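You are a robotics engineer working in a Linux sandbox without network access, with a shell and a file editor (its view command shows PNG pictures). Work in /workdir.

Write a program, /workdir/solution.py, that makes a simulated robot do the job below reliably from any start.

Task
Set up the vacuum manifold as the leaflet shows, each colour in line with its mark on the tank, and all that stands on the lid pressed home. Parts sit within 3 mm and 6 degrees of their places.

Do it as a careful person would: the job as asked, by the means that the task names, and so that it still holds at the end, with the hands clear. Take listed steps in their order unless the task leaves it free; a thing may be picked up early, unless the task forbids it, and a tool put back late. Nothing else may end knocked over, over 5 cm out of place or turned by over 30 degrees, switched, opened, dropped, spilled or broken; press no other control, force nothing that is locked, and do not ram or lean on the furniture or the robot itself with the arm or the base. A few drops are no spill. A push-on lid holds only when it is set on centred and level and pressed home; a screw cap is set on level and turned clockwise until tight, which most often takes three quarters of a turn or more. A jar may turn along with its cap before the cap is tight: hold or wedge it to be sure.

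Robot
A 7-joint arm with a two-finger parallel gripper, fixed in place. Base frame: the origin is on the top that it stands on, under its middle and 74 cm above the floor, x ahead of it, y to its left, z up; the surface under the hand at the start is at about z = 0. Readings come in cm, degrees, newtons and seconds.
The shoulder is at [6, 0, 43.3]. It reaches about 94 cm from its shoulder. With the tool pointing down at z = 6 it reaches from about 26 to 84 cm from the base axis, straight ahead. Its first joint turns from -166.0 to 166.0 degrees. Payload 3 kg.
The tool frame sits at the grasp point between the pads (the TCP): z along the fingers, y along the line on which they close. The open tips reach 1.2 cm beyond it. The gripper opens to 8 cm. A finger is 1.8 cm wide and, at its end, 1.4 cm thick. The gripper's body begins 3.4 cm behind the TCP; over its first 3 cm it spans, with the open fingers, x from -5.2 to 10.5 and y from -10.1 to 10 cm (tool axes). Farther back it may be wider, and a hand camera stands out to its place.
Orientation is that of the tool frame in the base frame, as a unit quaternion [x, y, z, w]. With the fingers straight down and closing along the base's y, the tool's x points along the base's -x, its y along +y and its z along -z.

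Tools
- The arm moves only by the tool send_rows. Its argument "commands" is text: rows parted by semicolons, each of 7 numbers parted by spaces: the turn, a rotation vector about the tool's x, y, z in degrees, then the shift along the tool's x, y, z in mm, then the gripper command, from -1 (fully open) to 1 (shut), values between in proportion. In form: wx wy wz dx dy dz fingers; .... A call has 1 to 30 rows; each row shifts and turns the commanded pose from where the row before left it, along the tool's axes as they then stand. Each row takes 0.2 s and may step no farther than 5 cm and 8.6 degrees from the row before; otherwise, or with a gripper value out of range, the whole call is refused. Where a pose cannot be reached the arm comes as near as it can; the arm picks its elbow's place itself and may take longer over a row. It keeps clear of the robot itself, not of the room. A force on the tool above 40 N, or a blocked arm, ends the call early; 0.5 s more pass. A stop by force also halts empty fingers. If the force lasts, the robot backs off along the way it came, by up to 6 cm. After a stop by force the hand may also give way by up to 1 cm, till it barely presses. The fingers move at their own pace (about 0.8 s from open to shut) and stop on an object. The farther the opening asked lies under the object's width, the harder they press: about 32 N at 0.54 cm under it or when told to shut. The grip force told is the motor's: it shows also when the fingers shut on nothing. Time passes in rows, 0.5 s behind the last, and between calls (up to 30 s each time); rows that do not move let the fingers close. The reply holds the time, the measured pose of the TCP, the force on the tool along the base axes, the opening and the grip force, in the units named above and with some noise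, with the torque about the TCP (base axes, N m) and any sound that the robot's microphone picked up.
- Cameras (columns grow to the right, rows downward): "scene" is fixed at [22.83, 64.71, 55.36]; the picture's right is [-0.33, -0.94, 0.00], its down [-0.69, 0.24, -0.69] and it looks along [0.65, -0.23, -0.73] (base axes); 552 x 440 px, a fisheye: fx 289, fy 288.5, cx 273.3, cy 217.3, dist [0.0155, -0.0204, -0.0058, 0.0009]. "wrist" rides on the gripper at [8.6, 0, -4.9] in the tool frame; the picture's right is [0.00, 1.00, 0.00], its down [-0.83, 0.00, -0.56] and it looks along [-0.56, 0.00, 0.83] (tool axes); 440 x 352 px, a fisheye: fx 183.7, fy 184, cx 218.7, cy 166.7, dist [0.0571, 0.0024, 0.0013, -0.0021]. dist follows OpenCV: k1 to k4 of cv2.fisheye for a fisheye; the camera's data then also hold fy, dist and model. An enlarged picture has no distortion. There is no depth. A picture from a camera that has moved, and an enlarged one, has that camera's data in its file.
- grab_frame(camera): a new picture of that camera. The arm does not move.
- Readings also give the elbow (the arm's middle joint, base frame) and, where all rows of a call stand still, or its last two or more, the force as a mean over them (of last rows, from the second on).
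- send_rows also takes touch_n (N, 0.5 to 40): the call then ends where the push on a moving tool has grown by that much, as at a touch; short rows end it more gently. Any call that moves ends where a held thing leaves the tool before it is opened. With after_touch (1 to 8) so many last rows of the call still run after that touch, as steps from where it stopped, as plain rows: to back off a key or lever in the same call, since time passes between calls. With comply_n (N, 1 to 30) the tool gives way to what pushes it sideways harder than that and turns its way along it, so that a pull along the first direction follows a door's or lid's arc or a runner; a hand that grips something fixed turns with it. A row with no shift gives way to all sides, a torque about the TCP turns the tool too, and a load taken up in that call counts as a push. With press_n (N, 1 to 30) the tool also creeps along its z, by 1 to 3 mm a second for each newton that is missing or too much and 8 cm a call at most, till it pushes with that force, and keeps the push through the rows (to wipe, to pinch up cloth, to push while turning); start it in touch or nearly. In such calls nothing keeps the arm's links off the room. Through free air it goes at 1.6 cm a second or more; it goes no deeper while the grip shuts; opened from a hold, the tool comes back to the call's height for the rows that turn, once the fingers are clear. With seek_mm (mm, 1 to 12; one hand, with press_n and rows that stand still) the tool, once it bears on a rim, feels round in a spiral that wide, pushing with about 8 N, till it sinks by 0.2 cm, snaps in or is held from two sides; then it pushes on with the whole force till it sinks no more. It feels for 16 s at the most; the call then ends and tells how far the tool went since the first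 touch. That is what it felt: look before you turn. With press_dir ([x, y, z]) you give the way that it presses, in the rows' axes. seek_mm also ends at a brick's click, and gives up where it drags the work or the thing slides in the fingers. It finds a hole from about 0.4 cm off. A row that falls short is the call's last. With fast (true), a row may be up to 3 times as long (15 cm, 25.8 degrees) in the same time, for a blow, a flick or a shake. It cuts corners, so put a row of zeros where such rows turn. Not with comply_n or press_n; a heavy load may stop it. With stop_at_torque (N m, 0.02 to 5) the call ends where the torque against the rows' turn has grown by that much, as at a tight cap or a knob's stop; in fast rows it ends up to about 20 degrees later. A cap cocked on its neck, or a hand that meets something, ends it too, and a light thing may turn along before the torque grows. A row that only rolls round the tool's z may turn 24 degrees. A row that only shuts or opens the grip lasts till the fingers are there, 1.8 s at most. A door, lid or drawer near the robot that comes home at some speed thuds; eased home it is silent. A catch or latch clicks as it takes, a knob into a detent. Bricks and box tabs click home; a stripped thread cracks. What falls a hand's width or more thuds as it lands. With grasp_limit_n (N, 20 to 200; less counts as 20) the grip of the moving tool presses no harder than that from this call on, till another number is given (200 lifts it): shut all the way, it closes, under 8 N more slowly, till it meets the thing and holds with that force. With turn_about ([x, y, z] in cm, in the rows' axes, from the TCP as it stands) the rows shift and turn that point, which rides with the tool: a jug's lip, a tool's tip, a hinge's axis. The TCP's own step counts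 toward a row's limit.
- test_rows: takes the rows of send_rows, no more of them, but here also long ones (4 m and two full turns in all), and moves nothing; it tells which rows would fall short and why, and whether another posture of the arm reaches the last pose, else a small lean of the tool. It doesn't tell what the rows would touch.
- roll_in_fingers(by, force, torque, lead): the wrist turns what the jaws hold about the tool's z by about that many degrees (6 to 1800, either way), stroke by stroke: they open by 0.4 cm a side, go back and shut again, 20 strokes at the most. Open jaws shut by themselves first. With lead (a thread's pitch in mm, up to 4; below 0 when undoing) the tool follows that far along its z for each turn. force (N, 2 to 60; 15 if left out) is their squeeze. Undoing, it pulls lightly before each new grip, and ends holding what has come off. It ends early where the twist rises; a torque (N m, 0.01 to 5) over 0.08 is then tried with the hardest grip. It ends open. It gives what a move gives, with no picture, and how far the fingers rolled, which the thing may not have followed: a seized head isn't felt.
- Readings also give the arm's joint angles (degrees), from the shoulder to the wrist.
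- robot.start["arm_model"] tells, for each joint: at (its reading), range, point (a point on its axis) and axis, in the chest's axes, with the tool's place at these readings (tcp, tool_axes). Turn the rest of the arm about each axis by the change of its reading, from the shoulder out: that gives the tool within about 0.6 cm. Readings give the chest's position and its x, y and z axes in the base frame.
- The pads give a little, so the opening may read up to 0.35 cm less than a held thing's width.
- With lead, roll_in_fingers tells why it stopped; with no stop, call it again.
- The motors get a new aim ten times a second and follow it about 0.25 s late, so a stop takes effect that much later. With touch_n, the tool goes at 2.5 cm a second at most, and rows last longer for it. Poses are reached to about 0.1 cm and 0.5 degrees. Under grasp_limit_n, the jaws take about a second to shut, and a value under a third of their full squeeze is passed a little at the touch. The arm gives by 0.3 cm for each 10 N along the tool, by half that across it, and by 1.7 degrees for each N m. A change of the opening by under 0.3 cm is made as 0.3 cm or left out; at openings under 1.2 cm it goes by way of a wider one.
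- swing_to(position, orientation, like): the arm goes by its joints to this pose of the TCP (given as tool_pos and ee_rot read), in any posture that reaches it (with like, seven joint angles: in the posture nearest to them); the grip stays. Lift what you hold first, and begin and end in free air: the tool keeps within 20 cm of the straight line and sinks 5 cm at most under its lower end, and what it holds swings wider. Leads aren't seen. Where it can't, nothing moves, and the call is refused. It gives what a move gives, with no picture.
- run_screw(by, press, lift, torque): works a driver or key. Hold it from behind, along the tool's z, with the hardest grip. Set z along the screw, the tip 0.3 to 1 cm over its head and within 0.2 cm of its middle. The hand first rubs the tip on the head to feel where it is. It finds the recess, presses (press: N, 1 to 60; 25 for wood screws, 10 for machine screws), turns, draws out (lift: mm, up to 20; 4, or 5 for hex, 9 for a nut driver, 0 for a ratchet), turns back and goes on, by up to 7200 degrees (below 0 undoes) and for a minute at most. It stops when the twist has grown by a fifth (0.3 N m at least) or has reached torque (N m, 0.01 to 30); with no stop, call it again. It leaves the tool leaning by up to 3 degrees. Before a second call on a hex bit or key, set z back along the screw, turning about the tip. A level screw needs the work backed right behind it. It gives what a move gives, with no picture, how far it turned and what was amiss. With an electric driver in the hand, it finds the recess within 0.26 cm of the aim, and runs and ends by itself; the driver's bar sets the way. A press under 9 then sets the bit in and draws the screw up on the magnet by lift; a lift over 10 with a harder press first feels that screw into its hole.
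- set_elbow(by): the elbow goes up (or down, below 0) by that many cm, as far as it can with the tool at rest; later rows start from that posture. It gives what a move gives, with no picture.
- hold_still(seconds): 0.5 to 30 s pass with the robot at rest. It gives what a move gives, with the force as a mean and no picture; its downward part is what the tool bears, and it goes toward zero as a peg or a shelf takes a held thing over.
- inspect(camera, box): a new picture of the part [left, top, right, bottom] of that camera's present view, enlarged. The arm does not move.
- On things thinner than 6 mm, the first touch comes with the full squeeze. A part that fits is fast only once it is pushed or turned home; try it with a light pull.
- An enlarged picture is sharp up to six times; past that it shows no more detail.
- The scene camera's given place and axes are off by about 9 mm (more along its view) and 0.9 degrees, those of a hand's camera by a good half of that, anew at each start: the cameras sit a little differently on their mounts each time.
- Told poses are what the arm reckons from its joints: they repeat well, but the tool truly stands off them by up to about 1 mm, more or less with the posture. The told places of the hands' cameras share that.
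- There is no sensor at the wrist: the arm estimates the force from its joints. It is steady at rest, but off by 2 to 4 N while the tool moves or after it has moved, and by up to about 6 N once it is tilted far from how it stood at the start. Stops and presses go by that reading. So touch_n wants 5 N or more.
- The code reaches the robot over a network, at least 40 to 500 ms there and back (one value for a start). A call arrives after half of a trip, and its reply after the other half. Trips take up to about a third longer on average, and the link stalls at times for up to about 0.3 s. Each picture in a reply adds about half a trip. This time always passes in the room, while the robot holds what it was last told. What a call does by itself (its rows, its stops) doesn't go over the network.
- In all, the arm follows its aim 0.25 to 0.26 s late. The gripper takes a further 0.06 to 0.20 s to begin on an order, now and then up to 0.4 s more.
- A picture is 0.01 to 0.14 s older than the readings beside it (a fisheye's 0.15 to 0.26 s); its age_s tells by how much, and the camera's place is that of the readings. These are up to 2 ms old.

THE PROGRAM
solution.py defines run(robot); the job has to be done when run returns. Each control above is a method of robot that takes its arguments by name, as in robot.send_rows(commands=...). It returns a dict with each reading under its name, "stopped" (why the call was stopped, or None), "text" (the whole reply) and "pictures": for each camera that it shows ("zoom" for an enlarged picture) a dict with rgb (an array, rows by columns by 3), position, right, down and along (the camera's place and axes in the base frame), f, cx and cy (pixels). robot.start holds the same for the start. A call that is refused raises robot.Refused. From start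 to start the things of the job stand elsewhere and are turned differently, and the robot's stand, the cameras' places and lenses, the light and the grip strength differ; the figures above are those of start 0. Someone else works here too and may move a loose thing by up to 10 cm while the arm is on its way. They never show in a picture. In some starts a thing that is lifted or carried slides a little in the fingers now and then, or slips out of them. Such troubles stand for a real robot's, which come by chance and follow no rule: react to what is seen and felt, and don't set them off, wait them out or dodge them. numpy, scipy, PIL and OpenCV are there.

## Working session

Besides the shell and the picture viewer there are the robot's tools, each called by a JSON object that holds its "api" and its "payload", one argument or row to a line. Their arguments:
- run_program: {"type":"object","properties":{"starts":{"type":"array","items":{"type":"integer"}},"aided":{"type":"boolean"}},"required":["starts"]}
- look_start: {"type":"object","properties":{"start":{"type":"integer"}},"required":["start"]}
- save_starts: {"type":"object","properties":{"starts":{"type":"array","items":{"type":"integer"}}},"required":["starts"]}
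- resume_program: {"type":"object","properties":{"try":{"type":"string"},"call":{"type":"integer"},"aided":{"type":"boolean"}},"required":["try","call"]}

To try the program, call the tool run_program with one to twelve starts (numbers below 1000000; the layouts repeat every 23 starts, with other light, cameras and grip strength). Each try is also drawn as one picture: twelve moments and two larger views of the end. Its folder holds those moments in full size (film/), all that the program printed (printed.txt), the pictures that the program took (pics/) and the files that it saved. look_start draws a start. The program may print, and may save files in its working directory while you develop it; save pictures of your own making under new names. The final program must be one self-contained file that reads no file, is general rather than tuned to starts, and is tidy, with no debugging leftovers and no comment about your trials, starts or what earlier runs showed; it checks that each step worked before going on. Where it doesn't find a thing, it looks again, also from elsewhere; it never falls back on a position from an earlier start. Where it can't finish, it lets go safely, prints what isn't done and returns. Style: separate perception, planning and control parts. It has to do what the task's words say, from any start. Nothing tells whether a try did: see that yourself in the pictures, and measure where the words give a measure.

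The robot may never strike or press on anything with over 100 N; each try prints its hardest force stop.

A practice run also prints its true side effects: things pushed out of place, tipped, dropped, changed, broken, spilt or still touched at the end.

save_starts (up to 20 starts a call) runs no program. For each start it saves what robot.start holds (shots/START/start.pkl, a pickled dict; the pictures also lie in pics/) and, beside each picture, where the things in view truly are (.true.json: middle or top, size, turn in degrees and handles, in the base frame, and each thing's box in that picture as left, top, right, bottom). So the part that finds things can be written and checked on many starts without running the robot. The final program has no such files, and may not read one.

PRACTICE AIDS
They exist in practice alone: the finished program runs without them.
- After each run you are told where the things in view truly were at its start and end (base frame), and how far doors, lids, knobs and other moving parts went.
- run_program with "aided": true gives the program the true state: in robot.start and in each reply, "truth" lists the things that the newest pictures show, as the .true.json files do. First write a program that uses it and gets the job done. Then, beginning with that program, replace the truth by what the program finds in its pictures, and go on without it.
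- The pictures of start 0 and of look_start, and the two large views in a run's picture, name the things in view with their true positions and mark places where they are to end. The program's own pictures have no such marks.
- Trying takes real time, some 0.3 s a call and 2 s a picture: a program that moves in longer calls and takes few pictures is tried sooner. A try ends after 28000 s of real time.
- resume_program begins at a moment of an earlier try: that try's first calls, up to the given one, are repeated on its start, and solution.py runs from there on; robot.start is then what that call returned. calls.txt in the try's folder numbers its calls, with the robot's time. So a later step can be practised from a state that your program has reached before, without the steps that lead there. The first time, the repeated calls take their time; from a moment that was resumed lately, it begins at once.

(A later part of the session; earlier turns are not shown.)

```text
[342 583]    fit offset green cartridge sup 0.84 n 73 [ 0.06  0.03 -0.09  0.61 -1.04 -0.  ]
[342 583]    offset [ 0.06  0.03 -0.09  0.61 -1.04 -0.  ]
[342 583]    TRUE seated green cartridge [0.01 0.01 0.05] yaw -0.2 tilt 0/0.0
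[342 583] GRASP blue cartridge [34.97 -5.23  6.48 26.08  0.  ] ways 11 11
[344 588]       ~ elbow ['out of reach, approached as far as the arm can: row 1'] [14.1, 1.2, -31.1, 142.6, -2.9, 43.9, -15.1]
[346 591]    fit locate cartridge tray sup 0.87 n 122 [ 0.02  0.01  0.05  0.   -0.    0.08]
[348 596]    gripped d [ 0.03 -0.03  0.05] F [-1.   0.3  1.2] op 1.5
[351 601]       ~ elbow ['out of reach, approached as far as the arm can: row 1'] [20.9, -9.1, -27.4, 155.7, -7.4, 32.7, 31.1]
[353 604]    fit locate lid sup 0.80 n 233 [ 0.01  0.   -0.05  0.   -0.    0.01]
[355 606]    fit locate lid sup 0.73 n 173 [ 0.01  0.01 -0.05  0.   -0.   -0.08]
[356 606]    fit locate_held blue cartridge sup 0.61 n 56 [ 0.08  0.06 -0.01  0.18  1.29  0.04]
[356 606]    slide 0.15
[356 606]    TRUE held blue cartridge [0.01 0.   0.03] yaw 0.3 tilt 0/0.1
[357 608]    aligned d [-0.07 -0.01 -0.06] F [0.  0.  0.4] op 1.5
[358 610]       ~ send_rows ['stopped in row 6: TOUCH'] [45.2, -13.51, 19.05] [17.7, 9.8, -33.4, 153.0, 15.3, 19.4, -29.8]
[358 610]    inserted d [ 0.06 -0.03  0.64] F [-1.  -1.   2.2] op 1.5
[359 612]       ~ send_rows ['heard: snap'] [45.19, -13.52, 18.4] [16.6, 11.1, -31.7, 153.0, 18.0, 18.0, -31.8]
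[359 612]    pressed 20 d [ 0.05 -0.04 -0.01] F [-2.1 -0.3 21.9] op 1.5
[360 613]    eased d [ 0.01 -0.01  0.01] F [ 1.2 -1.8  2. ] op 1.5
[363 617]    fit locate lid sup 0.75 n 272 [-0.02 -0.01 -0.06  0.   -0.    0.03]
[363 617]    fit offset blue cartridge sup 0.85 n 72 [ 0.08 -0.01 -0.03  0.14 -1.01  0.  ]
[363 617]    offset [ 0.08 -0.01 -0.03  0.14 -1.01  0.  ]
[363 617]    TRUE seated blue cartridge [0.02 0.01 0.04] yaw 1.7 tilt 0/0.0
[365 619]       ~ elbow ['out of reach, approached as far as the arm can: row 1'] [18.7, -7.8, -39.0, 153.4, -9.8, 32.7, -11.8]
[366 620] wall 1443.1213264465332 1798294416.2123964
[366 620] END tank [ 51.91 -13.51  -0.06] -180.0
[366 620] END cartridge tray [34.38  1.55  0.05] 163.8
[366 620] END vial tray [70.31  1.5   0.04] -170.4
[366 620] cpu 40

start 3: the program ran to its end; ended at 587 s after 364 calls; force stops 0; side effects: none; picture: runs/010_start3/film.png
truly, at the start (base frame, cm): manifold tank middle [53.4, -8.6, 4.3], turned -164.0 degrees; vial carrier middle [84.7, -10.2, 3.2], turned -156.0 degrees; manifold lid middle [23.3, -11.0, 1.9], turned -167.0 degrees; red vial middle [70.2, 7.6, 3.3], turned -170.0 degrees; yellow vial middle [80.1, 9.3, 3.3], turned -170.0 degrees; green vial middle [65.3, 6.8, 3.3], turned -170.0 degrees; blue vial middle [75.1, 8.5, 3.3], turned -170.0 degrees; red tap middle [74.2, 14.2, 2.9], turned -170.0 degrees; red cartridge middle [26.2, 10.5, 4.3], turned 159.0 degrees; yellow tap middle [64.3, 12.5, 2.9], turned -170.0 degrees; yellow cartridge middle [35.5, 7.0, 4.3], turned 159.0 degrees; green tap middle [79.1, 15.0, 2.9], turned -170.0 degrees; green cartridge middle [30.8, 8.8, 4.3], turned 159.0 degrees; blue tap middle [69.3, 13.3, 2.9], turned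 -170.0 degrees; blue cartridge middle [40.2, 5.3, 4.3], turned 159.0 degrees; black stopper middle [42.1, 10.4, 2.3], turned 159.0 degrees
truly, at the end (base frame, cm): manifold tank middle [53.4, -8.6, 4.3], turned -164.0 degrees; vial carrier middle [54.3, -8.5, 4.4], turned -164.0 degrees; manifold lid middle [54.3, -8.3, 9.9], turned -163.0 degrees; red vial middle [60.8, -6.5, 4.5], turned 136.0 degrees; yellow vial middle [57.7, -7.5, 4.5], turned 152.0 degrees; green vial middle [50.9, -9.4, 4.5], turned 61.0 degrees; red tap middle [60.7, -6.1, 11.7], turned -163.0 degrees; red cartridge middle [60.8, -6.3, 16.1], turned -164.0 degrees; yellow tap middle [57.7, -7.0, 11.7], turned -163.0 degrees; yellow cartridge middle [57.7, -7.3, 16.1], turned -164.0 degrees; green tap middle [50.8, -9.1, 11.7], turned -163.0 degrees; green cartridge middle [50.8, -9.4, 16.1], turned -164.0 degrees; blue tap middle [47.7, -10.0, 11.7], turned -163.0 degrees; blue cartridge middle [47.7, -10.2, 16.1], turned -164.0 degrees; black stopper middle [63.9, -5.5, 11.1], turned 152.0 degrees; black stopper middle [44.7, -11.2, 11.1], turned 118.0 degrees
e tool went since the first touch: [-0.1, 0.06, -0.59]', 'heard: snap', 'stopped in row 8: it sank and bears again, or is held from two sides; the commanded pose is now the measured one'] [50.8, -9.26, 18.38] 
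[338 547]    sought d [-0.1   0.02  0.  ] F [ 0.1 -0.8 -0.9] op 1.55
[339 549]    eased d [-0.08  0.01  0.  ] F [-1.1 -0.3  2.2] op 1.55
[342 552]    fit locate lid sup 0.81 n 310 [-0.01  0.02 -0.09  0.   -0.    0.02]
[342 552]    fit offset green cartridge sup 0.75 n 62 [ 0.01  0.02 -0.09  0.37 -0.6   0.  ]
[342 552]    offset [ 0.01  0.02 -0.09  0.37 -0.6   0.  ]
[342 552]    TRUE seated green cartridge [ 0.06 -0.01  0.02] yaw -0.4 tilt 1/0.2
[342 552] GRASP blue cartridge [34.63  8.84  6.58 29.35 -0.01] ways 11 11
[345 558]    fit locate cartridge tray sup 0.87 n 113 [-0.07 -0.01  0.11 -0.   -0.    0.11]
[347 563]    gripped d [-0.04 -0.05  0.04] F [-0.1 -0.2  0.7] op 1.55
[350 568]       ~ elbow ['out of reach, approached as far as the arm can: row 1'] [-14.9, -9.0, 24.9, 155.9, 6.9, 32.3, 24.5]
[352 571]    fit locate lid sup 0.82 n 230 [-0.   -0.05 -0.03  0.    0.    0.59]
[354 573]    fit locate lid sup 0.74 n 166 [ 0.01  0.07 -0.02 -0.   -0.   -0.58]
[355 573]    fit locate_held blue cartridge sup 0.55 n 45 [ 0.02  0.03  0.17  0.08 -0.32 -0.01]
[355 573]    slide 0.17
[355 573]    TRUE held blue cartridge [ 0.05 -0.01  0.07] yaw 0.1 tilt 0/0.1
[356 574]    aligned d [ 0.05 -0.02 -0.07] F [0.6 0.1 1.7] op 1.55
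[357 576]       ~ send_rows ['stopped in row 6: TOUCH'] [47.79, -10.21, 19.08] 
[357 576]    inserted d [0.02 0.   0.66] F [-0.3 -0.1  2.6] op 1.55
[358 580]       ~ send_rows ['the tool went since the first touch: [-0.1, 0.09, -0.58]', 'heard: snap', 'stopped in row 8: it sank and bears again, or is held from two sides; the commanded pose is now the measured one'] [47.69, -10.1, 18.45] 
[358 580]    sought d [-0.08  0.11  0.03] F [0.3 0.6 1.7] op 1.55
[359 581]    eased d [-0.08  0.11  0.03] F [-0.5  0.8  3.9] op 1.55
[362 584]    fit locate lid sup 0.76 n 263 [-0.   -0.01 -0.02  0.   -0.    0.07]
[362 584]    fit offset blue cartridge sup 0.83 n 71 [ 0.05  0.02 -0.05  0.86 -0.79 -0.  ]
[362 584]    offset [ 0.05  0.02 -0.05  0.86 -0.79 -0.  ]
[362 584]    TRUE seated blue cartridge [0.09 0.03 0.08] yaw -0.4 tilt 1/0.9
[364 587] wall 1402.179764032364 1798294357.8000233
[364 587] END tank [54.3  -8.26 -0.01] -163.4
[364 587] END cartridge tray [34.23 10.5   0.11] 159.6
[364 587] END vial tray [72.3  10.8   0.04] -170.5
[364 587] cpu 41

start 4: the program ran to its end; ended at 632 s after 370 calls; force stops 0; side effects: none; picture: runs/010_start4/film.png
truly, at the start (base frame, cm): manifold tank middle [50.1, 25.1, 4.3], turned -130.0 degrees; vial carrier middle [70.1, 46.1, 3.2], turned -135.0 degrees; manifold lid middle [30.2, 0.6, 1.9], turned -138.0 degrees; red vial middle [51.4, 49.0, 3.3], turned -161.0 degrees; yellow vial middle [60.8, 52.3, 3.3], turned -161.0 degrees; green vial middle [46.7, 47.4, 3.3], turned -161.0 degrees; blue vial middle [56.1, 50.7, 3.3], turned -161.0 degrees; red tap middle [54.2, 56.2, 2.9], turned -161.0 degrees; red cartridge middle [23.6, 16.5, 4.3], turned -130.0 degrees; yellow tap middle [44.8, 52.9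, 2.9], turned -161.0 degrees; yellow cartridge middle [30.0, 24.2, 4.3], turned -130.0 degrees; green tap middle [58.9, 57.8, 2.9], turned -161.0 degrees; green cartridge middle [26.8, 20.3, 4.3], turned -130.0 degrees; blue tap middle [49.5, 54.5, 2.9], turned -161.0 degrees; blue cartridge middle [33.3, 28.0, 4.3], turned -130.0 degrees; black stopper middle [29.0, 31.5, 2.3], turned -130.0 degrees
truly, at the end (base frame, cm): manifold tank middle [50.0, 25.1, 4.3], turned -130.0 degrees; vial carrier middle [50.6, 25.8, 4.4], turned -130.0 degrees; manifold lid middle [50.6, 25.8, 9.9], turned -130.0 degrees; red tap middle [54.7, 31.2, 11.7], turned -129.0 degrees; red cartridge middle [54.9, 31.0, 16.1], turned -112.0 degrees; yellow cartridge middle [52.9, 28.5, 16.1], turned -131.0 degrees; green tap middle [48.1, 23.2, 11.7], turned -129.0 degrees; green cartridge middle [48.3, 23.0, 16.1], turned -130.0 degrees; blue tap middle [46.1, 20.7, 11.7], turned -130.0 degrees; blue cartridge middle [46.2, 20.5, 16.1], turned -102.0 degrees; black stopper middle [44.2, 18.0, 11.1], turned 153.0 degrees; vacuum gauge middle [50.6, 25.8, 12.6], turned -130.0 degrees; leaflet middle [67.9, 13.9, 13.3], turned -136.0 degrees; cartridge holder middle [26.3, 24.0, 0.9], turned -130.0 degrees
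6 592]    fit locate lid sup 0.80 n 336 [-0.   -0.06 -0.03  0.   -0.   -0.03]
[346 592]    fit offset green cartridge sup 0.87 n 72 [ 0.02  0.02 -0.17  0.21 -1.04 -0.  ]
[346 592]    offset [ 0.02  0.02 -0.17  0.21 -1.04 -0.  ]
[346 592]    TRUE seated green cartridge [0.03 0.   0.08] yaw -0.2 tilt 0/0.1
[346 592] GRASP blue cartridge [39.12 45.79  6.55 25.69 -0.  ] ways 11 11
[348 597]       ~ elbow ['out of reach, approached as far as the arm can: row 1'] [-0.3, 5.8, 28.9, 138.0, -6.6, 41.0, -17.2]
[350 600]    fit locate cartridge tray sup 0.87 n 114 [ 0.02 -0.01  0.08 -0.    0.   -0.1 ]
[352 606]    gripped d [ 0.06 -0.02  0.06] F [-1.   0.5 -0.4] op 1.49
[355 610]       ~ elbow ['out of reach, approached as far as the arm can: row 1'] [3.0, -11.0, 45.0, 155.4, 14.5, 33.4, 15.4]
[357 613]    fit locate lid sup 0.83 n 243 [-0.01  0.01 -0.03  0.    0.    0.03]
[359 616]    fit locate lid sup 0.72 n 177 [ 0.03  0.   -0.01  0.   -0.    0.04]
[360 616]    fit locate_held blue cartridge sup 0.55 n 49 [ 0.05  0.02  0.01 -0.13  1.24  0.04]
[360 616]    slide 0.13
[360 616]    TRUE held blue cartridge [-0.   -0.    0.08] yaw -1.0 tilt 0/0.3
[361 618]    aligned d [-0.02  0.04  0.01] F [-1.2  1.  -0.5] op 1.49
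[362 619]       ~ send_rows ['stopped in row 6: TOUCH'] [46.37, 20.54, 19.13] [-2.4, 13.8, 26.7, 145.9, -17.0, 22.5, -10.9]
[362 619]    inserted d [ 0.05 -0.03  0.68] F [-1.2  1.1 -0.7] op 1.49
[363 623]       ~ send_rows ['the tool went since the first touch: [-0.14, -0.05, -0.59]', 'heard: snap', 'stopped in row 8: it sank and bears again, or is held from two sides; the commanded pose is now the measured one'] [46.21, 20.51, 18.46] [-1.6, 14.6, 25.4, 146.8, -18.9, 19.6, -9.6]
[363 623]    sought d [-0.11 -0.06  0.01] F [-2.2 -0.7  0.6] op 1.49
[364 625]    eased d [-0.1  -0.05  0.01] F [-2.9 -1.3  2.7] op 1.49
[367 628]    fit locate lid sup 0.80 n 291 [-0.02 -0.   -0.05  0.   -0.   -0.09]
[367 628]    fit offset blue cartridge sup 0.66 n 62 [ 0.03 -0.02 -0.06 -0.14 -0.52 -0.  ]
[367 628]    offset [ 0.03 -0.02 -0.06 -0.14 -0.52 -0.  ]
[367 628]    TRUE seated blue cartridge [0.1  0.03 0.05] yaw -2.2 tilt 1/0.5
[369 630]       ~ elbow ['out of reach, approached as far as the arm can: row 1'] [-5.8, -1.0, 33.0, 147.4, 0.7, 32.1, -23.7]
[370 632] wall 1476.6558275222778 1798294418.783242
[370 632] END tank [50.61 25.8  -0.05] -129.5
[370 632] END cartridge tray [26.34 24.04  0.08] -130.0
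[370 632] END vial tray [52.97 52.5  -0.  ] -160.7
[370 632] cpu 41

start 5: the program ran to its end; ended at 411 s after 244 calls; force stops 0; side effects: spe tap red is still touched; picture: runs/010_start5/film.png
truly, at the start (base frame, cm): manifold tank middle [50.0, 25.9, 4.3], turned -148.0 degrees; vial carrier middle [70.1, 45.7, 3.2], turned -130.0 degrees; manifold lid middle [30.4, 0.7, 1.9], turned -128.0 degrees; red vial middle [59.5, 52.2, 3.3], turned -148.0 degrees; yellow vial middle [68.0, 57.4, 3.3], turned -148.0 degrees; green vial middle [55.2, 49.5, 3.3], turned -148.0 degrees; blue vial middle [63.7, 54.8, 3.3], turned -148.0 degrees; red tap middle [60.7, 59.7, 2.9], turned -148.0 degrees; red cartridge middle [24.1, 21.2, 4.3], turned -134.0 degrees; yellow tap middle [52.2, 54.4, 2.9], turned -148.0 degrees; yellow cartridge middle [31.1, 28.4, 4.3], turned -134.0 degrees; green tap middle [64.9, 62.3, 2.9], turned -148.0 degrees; green cartridge middle [27.6, 24.8, 4.3], turned -134.0 degrees; blue tap middle [56.4, 57.1, 2.9], turned -148.0 degrees; blue cartridge middle [34.6, 32.0, 4.3], turned -134.0 degrees; black stopper middle [30.7, 35.8, 2.3], turned -134.0 degrees
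truly, at the end (base frame, cm): manifold tank middle [50.0, 25.9, 4.3], turned -148.0 degrees; vial carrier middle [51.1, 26.4, 4.4], turned -148.0 degrees; manifold lid middle [51.6, 26.7, 10.2], turned -148.0 degrees; red tap middle [50.7, 26.4, 38.2], turned -149.0 degrees; red cartridge middle [24.1, 21.2, 4.3], turned -134.0 degrees; yellow tap middle [52.2, 54.4, 2.9], turned -148.0 degrees; yellow cartridge middle [31.1, 28.4, 4.3], turned -134.0 degrees; green tap middle [65.0, 62.3, 2.9], turned -148.0 degrees; green cartridge middle [27.6, 24.8, 4.3], turned -134.0 degrees; blue tap middle [56.4, 57.0, 2.9], turned -148.0 degrees; blue cartridge middle [34.6, 31.9, 4.3], turned -134.0 degrees; black stopper middle [43.1, 21.4, 11.1], turned 136.0 degrees; vacuum gauge middle [51.5, 26.7, 12.9], turned -149.0 degrees; leaflet middle [68.5, 14.6, 13.3], turned -140.0 degrees
 [-19.9    0.34  -0.44] yaw 30.2 tilt 2/0.0
[208 357] GRASP red tap [80.85 47.3   4.9  15.24 12.  ] ways 12 12
[210 360]       ~ elbow ['out of reach, approached as far as the arm can: row 1'] [-12.2, -5.2, 42.9, 150.8, 6.2, 33.0, -6.1]
[212 366]    fit locate vial tray sup 0.81 n 228 [-0.05  0.06  0.12 -0.    0.   -0.07]
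[214 371]    gripped d [-0.1  -0.01 -0.03] F [0.3 1.1 0.7] op 1.26
[217 376]       ~ elbow ['out of reach, approached as far as the arm can: row 1'] [22.1, 25.6, 26.1, 115.0, -26.6, 32.6, 34.2]
[219 378]    fit locate lid sup 0.40 n 156 [-0.08  0.11  0.15 -0.    0.   -0.13]
the lid is not where it was
[220 380]       ~ elbow ['out of reach, approached as far as the arm can: row 1'] [2.6, 18.9, 27.4, 125.8, -17.4, 26.1, 9.8]
[223 382]    fit candidates lid sup 0.66 n 200 [-0.05 -0.09  0.21  0.    0.   -0.02]
[224 385]       ~ elbow ['out of reach, approached as far as the arm can: row 1'] [1.3, 12.0, 31.3, 107.1, -5.3, 82.7, 4.4]
[226 387]    fit locate lid sup 0.42 n 165 [-0.06  0.1   0.19 -0.    0.    0.05]
the lid is not where it was
[227 389]       ~ elbow ['out of reach, approached as far as the arm can: row 1'] [3.1, 19.0, 26.8, 125.5, -16.2, 26.7, 9.0]
[230 391]    fit candidates lid sup 0.67 n 200 [-0.06 -0.11  0.18  0.    0.    0.03]
[231 394]       ~ elbow ['out of reach, approached as far as the arm can: row 1'] [2.2, 11.4, 30.3, 107.8, -5.1, 82.0, 4.2]
[233 396]    fit locate lid sup 0.38 n 164 [-0.05  0.08  0.22 -0.    0.    0.03]
the lid is not where it was
[234 398]       ~ elbow ['out of reach, approached as far as the arm can: row 1'] [1.8, 19.2, 28.1, 125.6, -17.5, 26.7, 10.1]
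[237 400]    fit candidates lid sup 0.66 n 199 [-0.05 -0.1   0.21  0.    0.    0.01]
[238 403]       ~ elbow ['out of reach, approached as far as the arm can: row 1'] [0.5, 11.8, 32.0, 107.4, -5.3, 82.4, 4.2]
[240 406]    fit locate lid sup 0.42 n 166 [-0.06  0.11  0.21 -0.    0.    0.08]
the lid is not where it was
[241 407]       ~ elbow ['out of reach, approached as far as the arm can: row 1'] [2.8, 19.1, 27.1, 125.4, -17.0, 27.0, 10.1]
[244 409]    fit candidates lid sup 0.64 n 195 [-0.05 -0.1   0.27  0.    0.    0.08]
[244 409] STUCK the red tap could not be put in its place
Not done: the red tap could not be put in its place
[244 409] wall 864.3715469837189 1798294412.2825854
[244 409] END tank [51.65 26.72 -0.  ] -147.5
[244 409] END cartridge tray [27.5  28.53  0.02] -134.1
[244 409] END vial tray [60.25 55.74  0.12] -148.0
[244 409] cpu 29

start 6: the program ran to its end; ended at 629 s after 378 calls; force stops 0; side effects: none; picture: runs/010_start6/film.png
truly, at the start (base frame, cm): manifold tank middle [54.9, -17.9, 4.3], turned 178.0 degrees; vial carrier middle [85.6, -17.1, 3.2], turned 165.0 degrees; manifold lid middle [22.4, -24.5, 1.9], turned -179.0 degrees; red vial middle [70.7, -6.7, 3.3], turned -174.0 degrees; yellow vial middle [80.7, -5.7, 3.3], turned -174.0 degrees; green vial middle [65.8, -7.2, 3.3], turned -174.0 degrees; blue vial middle [75.7, -6.2, 3.3], turned -174.0 degrees; red tap middle [75.1, -0.4, 2.9], turned -174.0 degrees; red cartridge middle [27.3, -3.1, 4.3], turned -168.0 degrees; yellow tap middle [65.2, -1.5, 2.9], turned -174.0 degrees; yellow cartridge middle [37.1, -0.9, 4.3], turned -168.0 degrees; green tap middle [80.1, 0.1, 2.9], turned -174.0 degrees; green cartridge middle [32.2, -2.0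, 4.3], turned -168.0 degrees; blue tap middle [70.1, -1.0, 2.9], turned -174.0 degrees; blue cartridge middle [42.0, 0.1, 4.3], turned -168.0 degrees; black stopper middle [40.8, 5.5, 2.3], turned -168.0 degrees
truly, at the end (base frame, cm): manifold tank middle [54.9, -17.9, 4.3], turned 178.0 degrees; vial carrier middle [56.0, -18.0, 4.4], turned 178.0 degrees; manifold lid middle [55.8, -17.9, 9.9], turned 178.0 degrees; red tap middle [62.5, -17.8, 11.7], turned -163.0 degrees; red cartridge middle [62.6, -18.1, 16.1], turned 177.0 degrees; yellow tap middle [59.4, -17.7, 11.7], turned 178.0 degrees; yellow cartridge middle [59.4, -18.0, 16.1], turned 178.0 degrees; green tap middle [52.2, -17.5, 11.7], turned 179.0 degrees; green cartridge middle [52.2, -17.8, 16.1], turned -24.0 degrees; blue tap middle [49.0, -17.4, 11.7], turned 178.0 degrees; blue cartridge middle [49.0, -17.6, 16.1], turned 179.0 degrees; black stopper middle [65.8, -18.2, 11.1], turned 133.0 degrees; black stopper middle [47.4, -20.8, 10.3], turned 100.0 degrees; vacuum gauge middle [55.8, -17.9, 12.6], turned 178.0 degrees; leaflet middle [43.5, -44.2, 13.3], turned -178.0 degrees; cartridge holder middle [34.0, 1.2, 0.9], turned -168.0 degrees
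TRUE held green cartridge [-0.05 -0.02  0.01] yaw -6.6 tilt 0/0.2
[350 586]    aligned d [ 0.05 -0.08  0.07] F [ 0.  -0.9 -1.4] op 1.46
[351 588]       ~ send_rows ['stopped in row 6: TOUCH'] [52.28, -17.78, 19.03] 
[351 588]    inserted d [ 0.05 -0.03  0.58] F [-1.5 -0.4  2. ] op 1.46
[352 590]       ~ send_rows ['heard: snap'] [52.19, -17.68, 18.32] 
[352 590]    pressed 20 d [-0.04  0.07 -0.13] F [-0.4 -2.1 20.3] op 1.46
[353 591]    eased d [-0.03  0.07 -0.11] F [ 2.1 -3.6  0.8] op 1.46
[356 595]    fit locate lid sup 0.66 n 295 [-0.03 -0.05 -0.02 -0.   -0.    0.05]
[356 595]    fit offset green cartridge sup 0.83 n 70 [-0.04 -0.01 -0.09 -0.2   0.99 -0.  ]
[356 595]    offset [-0.04 -0.01 -0.09 -0.2   0.99 -0.  ]
[356 595]    TRUE seated green cartridge [-0.02  0.01  0.08] yaw -6.9 tilt 0/0.1
[356 595] GRASP blue cartridge [ 35.91   0.27   6.53 -11.97  -0.  ] ways 11 11
[359 601]    fit locate cartridge tray sup 0.85 n 113 [-0.02  0.    0.08 -0.   -0.    0.01]
[361 606]    gripped d [ 0.06 -0.02  0.02] F [-1.   0.   3.1] op 1.57
[364 611]       ~ elbow ['out of reach, approached as far as the arm can: row 1'] [-16.3, -8.9, 17.6, 156.0, 4.3, 32.3, -14.8]
[366 614]    fit locate lid sup 0.71 n 205 [-0.01 -0.03 -0.04 -0.    0.   -0.07]
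[368 616]    fit locate lid sup 0.52 n 135 [ 0.03 -0.    0.    0.    0.    0.57]
[369 616]    fit locate_held blue cartridge sup 0.36 n 35 [ 0.01  0.    0.14  0.08 -0.16 -0.  ]
[369 616]    slide 0.14
[369 616]    TRUE held blue cartridge [ 0.01 -0.07  0.04] yaw -0.0 tilt 0/0.2
[370 617]    aligned d [-0.02  0.02  0.03] F [-1.  -3.6  1.1] op 1.57
[371 619]       ~ send_rows ['stopped in row 6: TOUCH'] [49.04, -17.68, 19.04] 
[371 619]    inserted d [ 0.03 -0.01  0.62] F [ 1.4 -1.4  1.5] op 1.57
[372 621]       ~ send_rows ['heard: snap'] [48.98, -17.66, 18.37] 
[372 621]    pressed 20 d [-0.03  0.01 -0.05] F [-0.1 -1.8 20.6] op 1.57
[373 623]    eased d [-0.04  0.01 -0.03] F [ 2.  -3.   2.4] op 1.57
[376 626]    fit locate lid sup 0.70 n 251 [ 0.01  0.04 -0.   -0.   -0.   -0.5 ]
[376 626]    fit offset blue cartridge sup 0.58 n 58 [ 0.05 -0.01 -0.04 -0.11 -0.78 -0.  ]
[376 626]    offset [ 0.05 -0.01 -0.04 -0.11 -0.78 -0.  ]
[376 626]    TRUE seated blue cartridge [-0.05  0.01  0.1 ] yaw 1.0 tilt 0/0.5
[378 628] wall 1512.6162903308868 1798294365.6486297
[378 628] END tank [ 55.74 -17.84  -0.  ] 178.1
[378 628] END vial tray [72.96 -3.68  0.02] -174.1
[378 628] END cartridge tray [34.01  1.27  0.08] -167.7
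[378 628] cpu 40

start 7: the program ran to its end; ended at 591 s after 373 calls; force stops 0; side effects: none; picture: runs/010_start7/film.png
truly, at the start (base frame, cm): manifold tank middle [51.7, -19.4, 4.3], turned 161.0 degrees; vial carrier middle [80.6, -27.8, 3.2], turned -144.0 degrees; manifold lid middle [21.4, -18.6, 1.9], turned -148.0 degrees; red vial middle [70.3, -4.1, 3.3], turned -168.0 degrees; yellow vial middle [80.1, -2.0, 3.3], turned -168.0 degrees; green vial middle [65.4, -5.1, 3.3], turned -168.0 degrees; blue vial middle [75.2, -3.0, 3.3], turned -168.0 degrees; red tap middle [74.0, 2.6, 2.9], turned -168.0 degrees; red cartridge middle [28.4, -4.7, 4.3], turned -171.0 degrees; yellow tap middle [64.2, 0.5, 2.9], turned -168.0 degrees; yellow cartridge middle [38.2, -3.1, 4.3], turned -171.0 degrees; green tap middle [78.9, 3.7, 2.9], turned -168.0 degrees; green cartridge middle [33.3, -3.9, 4.3], turned -171.0 degrees; blue tap middle [69.1, 1.6, 2.9], turned -168.0 degrees; blue cartridge middle [43.2, -2.3, 4.3], turned -171.0 degrees; black stopper middle [42.3, 3.2, 2.3], turned -171.0 degrees
truly, at the end (base frame, cm): manifold tank middle [51.7, -19.4, 4.3], turned 161.0 degrees; vial carrier middle [52.7, -19.7, 4.4], turned 161.0 degrees; manifold lid middle [52.6, -19.5, 9.9], turned 161.0 degrees; red tap middle [59.1, -21.5, 11.7], turned 161.0 degrees; red cartridge middle [59.0, -21.8, 16.1], turned -19.0 degrees; yellow tap middle [56.1, -20.4, 11.7], turned 163.0 degrees; yellow cartridge middle [57.0, -21.0, 16.1], turned -177.0 degrees; green tap middle [49.3, -18.1, 11.7], turned 161.0 degrees; green cartridge middle [49.2, -18.4, 16.1], turned 161.0 degrees; blue tap middle [46.3, -17.0, 11.7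], turned 161.0 degrees; blue cartridge middle [46.1, -17.3, 16.1], turned -172.0 degrees; black stopper middle [62.1, -22.8, 11.1], turned 116.0 degrees; black stopper middle [43.2, -16.3, 11.1], turned 85.0 degrees; vacuum gauge middle [52.6, -19.5, 12.6], turned 162.0 degrees; leaflet middle [46.7, -42.5, 13.3], turned -178.0 degrees; cartridge holder middle [35.3, -0.8, 0.9], turned -171.0 degrees
46 553]       ~ send_rows ['stopped in row 6: TOUCH'] [49.18, -18.46, 19.01] 
[346 553]    inserted d [-0.02 -0.09  0.62] F [0.3 2.  4.6] op 1.56
[347 554]       ~ send_rows ['heard: snap'] [49.13, -18.44, 18.33] 
[347 554]    pressed 20 d [-0.07 -0.07 -0.06] F [ 1.6  2.4 20.2] op 1.56
[348 556]    eased d [-0.07 -0.03 -0.02] F [4.1 1.3 1.3] op 1.56
[351 559]    fit locate lid sup 0.74 n 306 [ 0.    0.   -0.09 -0.    0.    0.05]
[351 559]    fit offset green cartridge sup 0.89 n 76 [ 0.02  0.02 -0.14  0.08 -0.87  0.  ]
[351 559]    offset [ 0.02  0.02 -0.14  0.08 -0.87  0.  ]
[351 559]    TRUE seated green cartridge [ 0.03 -0.02  0.01] yaw -0.1 tilt 0/0.0
[351 559] GRASP blue cartridge [37.24 -3.41  6.54 17.09  0.  ] ways 11 11
[354 565]    fit locate cartridge tray sup 0.88 n 118 [-0.04  0.03  0.06 -0.    0.   -0.1 ]
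[356 570]    gripped d [ 0.01 -0.1   0.05] F [1.6 2.4 1.7] op 1.5
[359 574]       ~ elbow ['out of reach, approached as far as the arm can: row 1'] [-22.2, -8.5, 19.6, 155.8, 5.7, 32.4, 12.7]
[361 576]    fit locate lid sup 0.80 n 235 [-0.01 -0.07 -0.04 -0.    0.    0.07]
[363 578]    fit locate lid sup 0.71 n 178 [ 0.02  0.08 -0.03 -0.   -0.   -0.2 ]
[364 578]    fit locate_held blue cartridge sup 0.68 n 57 [0.06 0.04 0.02 0.13 1.33 0.02]
[364 578]    slide 0.16
[364 578]    TRUE held blue cartridge [0.05 0.08 0.12] yaw -1.7 tilt 0/0.4
[365 579]    aligned d [-0.03 -0.06 -0.04] F [-0.1  2.3  0.5] op 1.5
[366 581]       ~ send_rows ['stopped in row 5: TOUCH'] [46.26, -17.35, 19.18] 
[366 581]    inserted d [ 0.01 -0.01  0.76] F [1.5 1.5 5.8] op 1.48
[367 584]       ~ send_rows ['the tool went since the first touch: [-0.18, 0.05, -0.59]', 'heard: snap', 'stopped in row 8: it sank and bears again, or is held from two sides; the commanded pose is now the measured one'] [46.07, -17.26, 18.43] 
[367 584]    sought d [-0.18  0.08  0.01] F [0.5 2.7 2.8] op 1.48
[368 586]    eased d [-0.18  0.08  0.01] F [0.3 2.6 2.2] op 1.48
[371 589]    fit locate lid sup 0.62 n 247 [ 0.01 -0.05 -0.08 -0.    0.    0.16]
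[371 589]    fit offset blue cartridge sup 0.84 n 71 [ 0.02 -0.01 -0.11  0.12 -0.04 -0.  ]
[371 589]    offset [ 0.02 -0.01 -0.11  0.12 -0.04 -0.  ]
[371 589]    TRUE seated blue cartridge [ 0.1  -0.01  0.02] yaw -3.4 tilt 2/0.1
[373 591] wall 1499.346101284027 1798294317.9840267
[373 591] END tank [ 52.64 -19.51  -0.08] 161.2
[373 591] END vial tray [72.32 -0.84  0.02] -167.6
[373 591] END cartridge tray [35.37 -0.77  0.06] -170.6
[373 591] cpu 40

start 9: the program ran to its end; ended at 615 s after 372 calls; force stops 1, the hardest at 40 N; side effects: none; picture: runs/010_start9/film.png
truly, at the start (base frame, cm): manifold tank middle [51.8, -6.4, 4.3], turned -173.0 degrees; vial carrier middle [82.0, -6.2, 3.2], turned 159.0 degrees; manifold lid middle [22.7, -12.4, 1.9], turned 166.0 degrees; red vial middle [67.5, 10.2, 3.3], turned -176.0 degrees; yellow vial middle [77.4, 11.0, 3.3], turned -176.0 degrees; green vial middle [62.5, 9.9, 3.3], turned -176.0 degrees; blue vial middle [72.5, 10.6, 3.3], turned -176.0 degrees; red tap middle [72.0, 16.4, 2.9], turned -176.0 degrees; red cartridge middle [30.0, 10.0, 4.3], turned 161.0 degrees; yellow tap middle [62.1, 15.6, 2.9], turned -176.0 degrees; yellow cartridge middle [39.4, 6.7, 4.3], turned 161.0 degrees; green tap middle [77.0, 16.7, 2.9], turned -176.0 degrees; green cartridge middle [34.7, 8.4, 4.3], turned 161.0 degrees; blue tap middle [67.0, 16.0, 2.9], turned -176.0 degrees; blue cartridge middle [44.1, 5.1, 4.3], turned 161.0 degrees; black stopper middle [46.0, 10.2, 2.3], turned 161.0 degrees
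truly, at the end (base frame, cm): manifold tank middle [51.8, -6.4, 4.3], turned -173.0 degrees; vial carrier middle [52.9, -6.4, 4.4], turned -174.0 degrees; manifold lid middle [52.7, -6.4, 9.9], turned -173.0 degrees; red tap middle [59.3, -5.4, 11.7], turned -149.0 degrees; red cartridge middle [59.5, -5.7, 16.1], turned -173.0 degrees; yellow tap middle [56.3, -5.8, 11.7], turned -174.0 degrees; yellow cartridge middle [56.3, -6.0, 16.1], turned -174.0 degrees; green tap middle [49.1, -6.6, 11.7], turned -173.0 degrees; green cartridge middle [49.1, -6.9, 16.1], turned -173.0 degrees; blue tap middle [46.0, -7.0, 11.8], turned -174.0 degrees; blue cartridge middle [46.0, -7.2, 16.2], turned -146.0 degrees; black stopper middle [42.8, -7.6, 11.1], turned 111.0 degrees; vacuum gauge middle [52.7, -6.4, 12.6], turned -174.0 degrees; leaflet middle [45.1, -35.1, 13.3], turned 179.0 degrees; cartridge holder middle [38.0, 10.1, 0.9], turned 161.0 degrees
   -0.03]
[362 598]    fit locate_held blue cartridge sup 0.51 n 43 [ 0.01 -0.02  0.16  0.19 -0.15 -0.  ]
[362 598]    slide 0.16
[362 598]    TRUE held blue cartridge [-0.04  0.04  0.06] yaw -0.9 tilt 1/0.1
[363 600]       ~ send_rows ['stops so far: 1, the hardest at 40 N'] [45.98, -7.35, 19.68] [49.4, 11.1, -54.7, 153.9, 25.4, 21.5, -35.0]
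[363 600]    aligned d [-0.   -0.06  0.01] F [-1.   1.  -0.1] op 1.49
[364 601]       ~ send_rows ['stops so far: 1, the hardest at 40 N', 'stopped in row 5: TOUCH'] [46.05, -7.25, 19.08] [47.1, 12.5, -51.6, 153.4, 28.6, 21.2, -37.3]
[364 601]    inserted d [0.07 0.04 0.71] F [-2.9  0.5  0.6] op 1.49
[365 605]       ~ send_rows ['the tool went since the first touch: [-0.11, 0.01, -0.51]', 'heard: pop, snap', 'stops so far: 1, the hardest at 40 N', 'stopped in row 8: it sank and bears again, or is held from two sides; the commanded pose is now the measured one'] [45.9, -7.24, 18.49] [44.6, 13.3, -48.3, 153.9, 32.1, 19.0, -40.0]
[365 605]    sought d [-0.08  0.05  0.12] F [-2.3  0.7  6.1] op 1.49
[366 607]       ~ send_rows ['stops so far: 1, the hardest at 40 N'] [45.91, -7.25, 18.5] [44.6, 13.3, -48.3, 153.8, 32.1, 19.0, -40.0]
[366 607]    eased d [-0.07  0.04  0.13] F [-2.   0.6  3.4] op 1.49
[367 609]       ~ send_rows ['stops so far: 1, the hardest at 40 N'] [45.91, -7.25, 18.5] [44.6, 13.3, -48.4, 153.9, 32.0, 19.0, -39.9]
[368 611]       ~ send_rows ['stops so far: 1, the hardest at 40 N'] [45.88, -7.27, 25.41] [52.1, -10.9, -66.0, 155.2, -19.8, 29.9, -2.8]
[369 611]    fit locate lid sup 0.71 n 263 [-0.03 -0.01 -0.1  -0.   -0.    0.04]
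[369 611]    fit offset blue cartridge sup 0.86 n 73 [ 0.06 -0.03  0.08 -0.52 -0.77 -0.  ]
[369 611]    offset [ 0.06 -0.03  0.08 -0.52 -0.77 -0.  ]
[369 611]    TRUE seated blue cartridge [-0.01  0.06 -0.1 ] yaw -2.7 tilt 0/0.1
[370 612]       ~ send_rows ['stops so far: 1, the hardest at 40 N'] [45.87, -7.25, 26.99] [48.2, -14.8, -62.3, 154.7, -23.7, 33.6, 0.0]
[371 614]       ~ elbow ['out of reach, approached as far as the arm can: row 1', 'stops so far: 1, the hardest at 40 N'] [32.0, -10.3, -44.5, 155.2, -13.2, 31.9, -7.4]
[372 615]       ~ send_rows ['stops so far: 1, the hardest at 40 N'] [45.9, -7.17, 34.0] [27.5, -21.8, -38.9, 151.9, -18.7, 46.1, -2.8]
[372 615] wall 1524.0220973491669 1798294317.991512
[372 615] END tank [52.75 -6.47 -0.1 ] -173.3
[372 615] END cartridge tray [37.94 10.09  0.06] 160.7
[372 615] END vial tray [69.79 13.11  0.05] -175.9
[372 615] cpu 39

start 10: the program ran to its end; ended at 695 s after 373 calls; force stops 0; side effects: none; picture: runs/010_start10/film.png
truly, at the start (base frame, cm): manifold tank middle [51.2, 25.1, 4.3], turned -145.0 degrees; vial carrier middle [72.3, 47.5, 3.2], turned -142.0 degrees; manifold lid middle [28.6, 2.7, 1.9], turned -144.0 degrees; red vial middle [44.1, 42.5, 3.3], turned -148.0 degrees; yellow vial middle [52.6, 47.8, 3.3], turned -148.0 degrees; green vial middle [39.9, 39.8, 3.3], turned -148.0 degrees; blue vial middle [48.3, 45.1, 3.3], turned -148.0 degrees; red tap middle [45.3, 50.0, 2.9], turned -148.0 degrees; red cartridge middle [19.9, 18.7, 4.3], turned -140.0 degrees; yellow tap middle [36.8, 44.7, 2.9], turned -148.0 degrees; yellow cartridge middle [27.5, 25.2, 4.3], turned -140.0 degrees; green tap middle [49.5, 52.7, 2.9], turned -148.0 degrees; green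 cartridge middle [23.7, 21.9, 4.3], turned -140.0 degrees; blue tap middle [41.0, 47.4, 2.9], turned -148.0 degrees; blue cartridge middle [31.4, 28.4, 4.3], turned -140.0 degrees; black stopper middle [24.0, 29.4, 2.3], turned -140.0 degrees
truly, at the end (base frame, cm): manifold tank middle [51.2, 25.1, 4.3], turned -145.0 degrees; vial carrier middle [52.0, 25.8, 4.4], turned -145.0 degrees; manifold lid middle [51.9, 25.7, 9.9], turned -145.0 degrees; red tap middle [57.3, 29.8, 11.7], turned -133.0 degrees; red cartridge middle [57.5, 29.6, 16.1], turned -145.0 degrees; yellow tap middle [54.7, 28.0, 11.7], turned -145.0 degrees; yellow cartridge middle [54.9, 27.8, 16.1], turned -146.0 degrees; green tap middle [48.8, 23.8, 11.7], turned -145.0 degrees; green cartridge middle [48.9, 23.6, 16.2], turned -145.0 degrees; blue tap middle [46.2, 22.0, 11.7], turned -145.0 degrees; blue cartridge middle [46.4, 21.7, 16.1], turned -144.0 degrees; black stopper middle [60.1, 31.5, 11.1], turned 171.0 degrees; black stopper middle [43.8, 19.9, 11.1], turned 139.0 degrees; vacuum gauge middle [51.9, 25.7, 12.6], turned -144.0 degrees; leaflet middle [69.1, 11.1, 13.3], turned -142.0 degrees; cartridge holder middle [23.9, 25.6, 0.9], turned -140.0 degrees
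20.3, 25.5, 136.3, -19.1, 30.1, 7.4]
[345 648]    pressed 20 d [-0.02 -0.06 -0.09] F [ 1.  -1.5 21.7] op 1.57
[346 650]    eased d [ 0.   -0.05 -0.07] F [ 2.3 -0.2  0.7] op 1.57
[349 654]    fit locate lid sup 0.69 n 303 [-0.16  0.11 -0.06  0.   -0.    0.16]
[349 654]    fit offset green cartridge sup 0.83 n 70 [-0.01  0.01 -0.22  1.51 -0.12 -0.  ]
[349 654]    offset [-0.01  0.01 -0.22  1.51 -0.12 -0.  ]
[349 654]    TRUE seated green cartridge [ 0.07  0.03 -0.06] yaw 0.4 tilt 2/0.0
[349 654] GRASP blue cartridge [38.04 48.19  6.52  8.37 -0.01] ways 11 11
[351 658]       ~ elbow ['out of reach, approached as far as the arm can: row 1'] [-2.2, 7.5, 31.1, 136.1, -6.9, 42.0, -1.3]
[353 662]    fit locate cartridge tray sup 0.86 n 122 [-0.01 -0.02  0.07 -0.   -0.    0.05]
[355 668]    gripped d [ 0.02 -0.04  0.  ] F [ 2.3 -0.2  0.1] op 1.57
[358 673]       ~ elbow ['out of reach, approached as far as the arm can: row 1'] [11.4, -10.5, 38.9, 155.7, 11.8, 32.9, -0.1]
[360 676]    fit locate lid sup 0.76 n 220 [ 0.03  0.01 -0.04  0.    0.    0.05]
[362 678]    fit locate lid sup 0.72 n 165 [ 0.02  0.03 -0.01 -0.   -0.   -0.09]
[363 678]    fit locate_held blue cartridge sup 0.44 n 43 [ 0.05  0.02 -0.01 -0.1   1.69  0.01]
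[363 678]    slide 0.15
[363 678]    TRUE held blue cartridge [-0.05 -0.04  0.06] yaw 0.5 tilt 0/0.4
[364 681]    aligned d [0.02 0.03 0.07] F [ 1.1 -1.1  1.7] op 1.57
[365 683]       ~ send_rows ['stopped in row 6: TOUCH'] [46.43, 21.79, 18.99] [-0.1, 14.7, 25.8, 144.5, -16.5, 23.2, 4.7]
[365 683]    inserted d [-0.01 -0.    0.6 ] F [ 1.2 -1.3  3.4] op 1.57
[366 685]       ~ send_rows ['heard: snap'] [46.37, 21.75, 18.32] [0.7, 15.7, 24.7, 144.8, -18.3, 21.4, 6.0]
[366 685]    pressed 20 d [-0.07 -0.04 -0.07] F [ 2.  -0.4 20. ] op 1.57
[367 687]    eased d [-0.11 -0.09 -0.04] F [1.4 0.7 1.7] op 1.57
[370 690]    fit locate lid sup 0.66 n 247 [ 0.06 -0.02 -0.11 -0.   -0.   -0.01]
[370 690]    fit offset blue cartridge sup 0.68 n 64 [ 0.05  0.   -0.03 -0.09 -0.8  -0.  ]
[370 690]    offset [ 0.05  0.   -0.03 -0.09 -0.8  -0.  ]
[370 690]    TRUE seated blue cartridge [ 0.03 -0.08 -0.01] yaw 0.7 tilt 0/0.1
[372 693]       ~ elbow ['out of reach, approached as far as the arm can: row 1'] [-3.6, 0.6, 31.8, 145.2, -0.5, 34.3, -6.9]
[373 695] wall 1610.8302314281464 1798294366.2970414
[373 695] END tank [51.93 25.71 -0.11] -144.7
[373 695] END vial tray [44.79 46.14 -0.01] -148.0
[373 695] END cartridge tray [23.83 25.68  0.07] -140.1
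[373 695] cpu 42

start 11: the program ran to its end; ended at 631 s after 377 calls; force stops 0; side effects: none; picture: runs/010_start11/film.png
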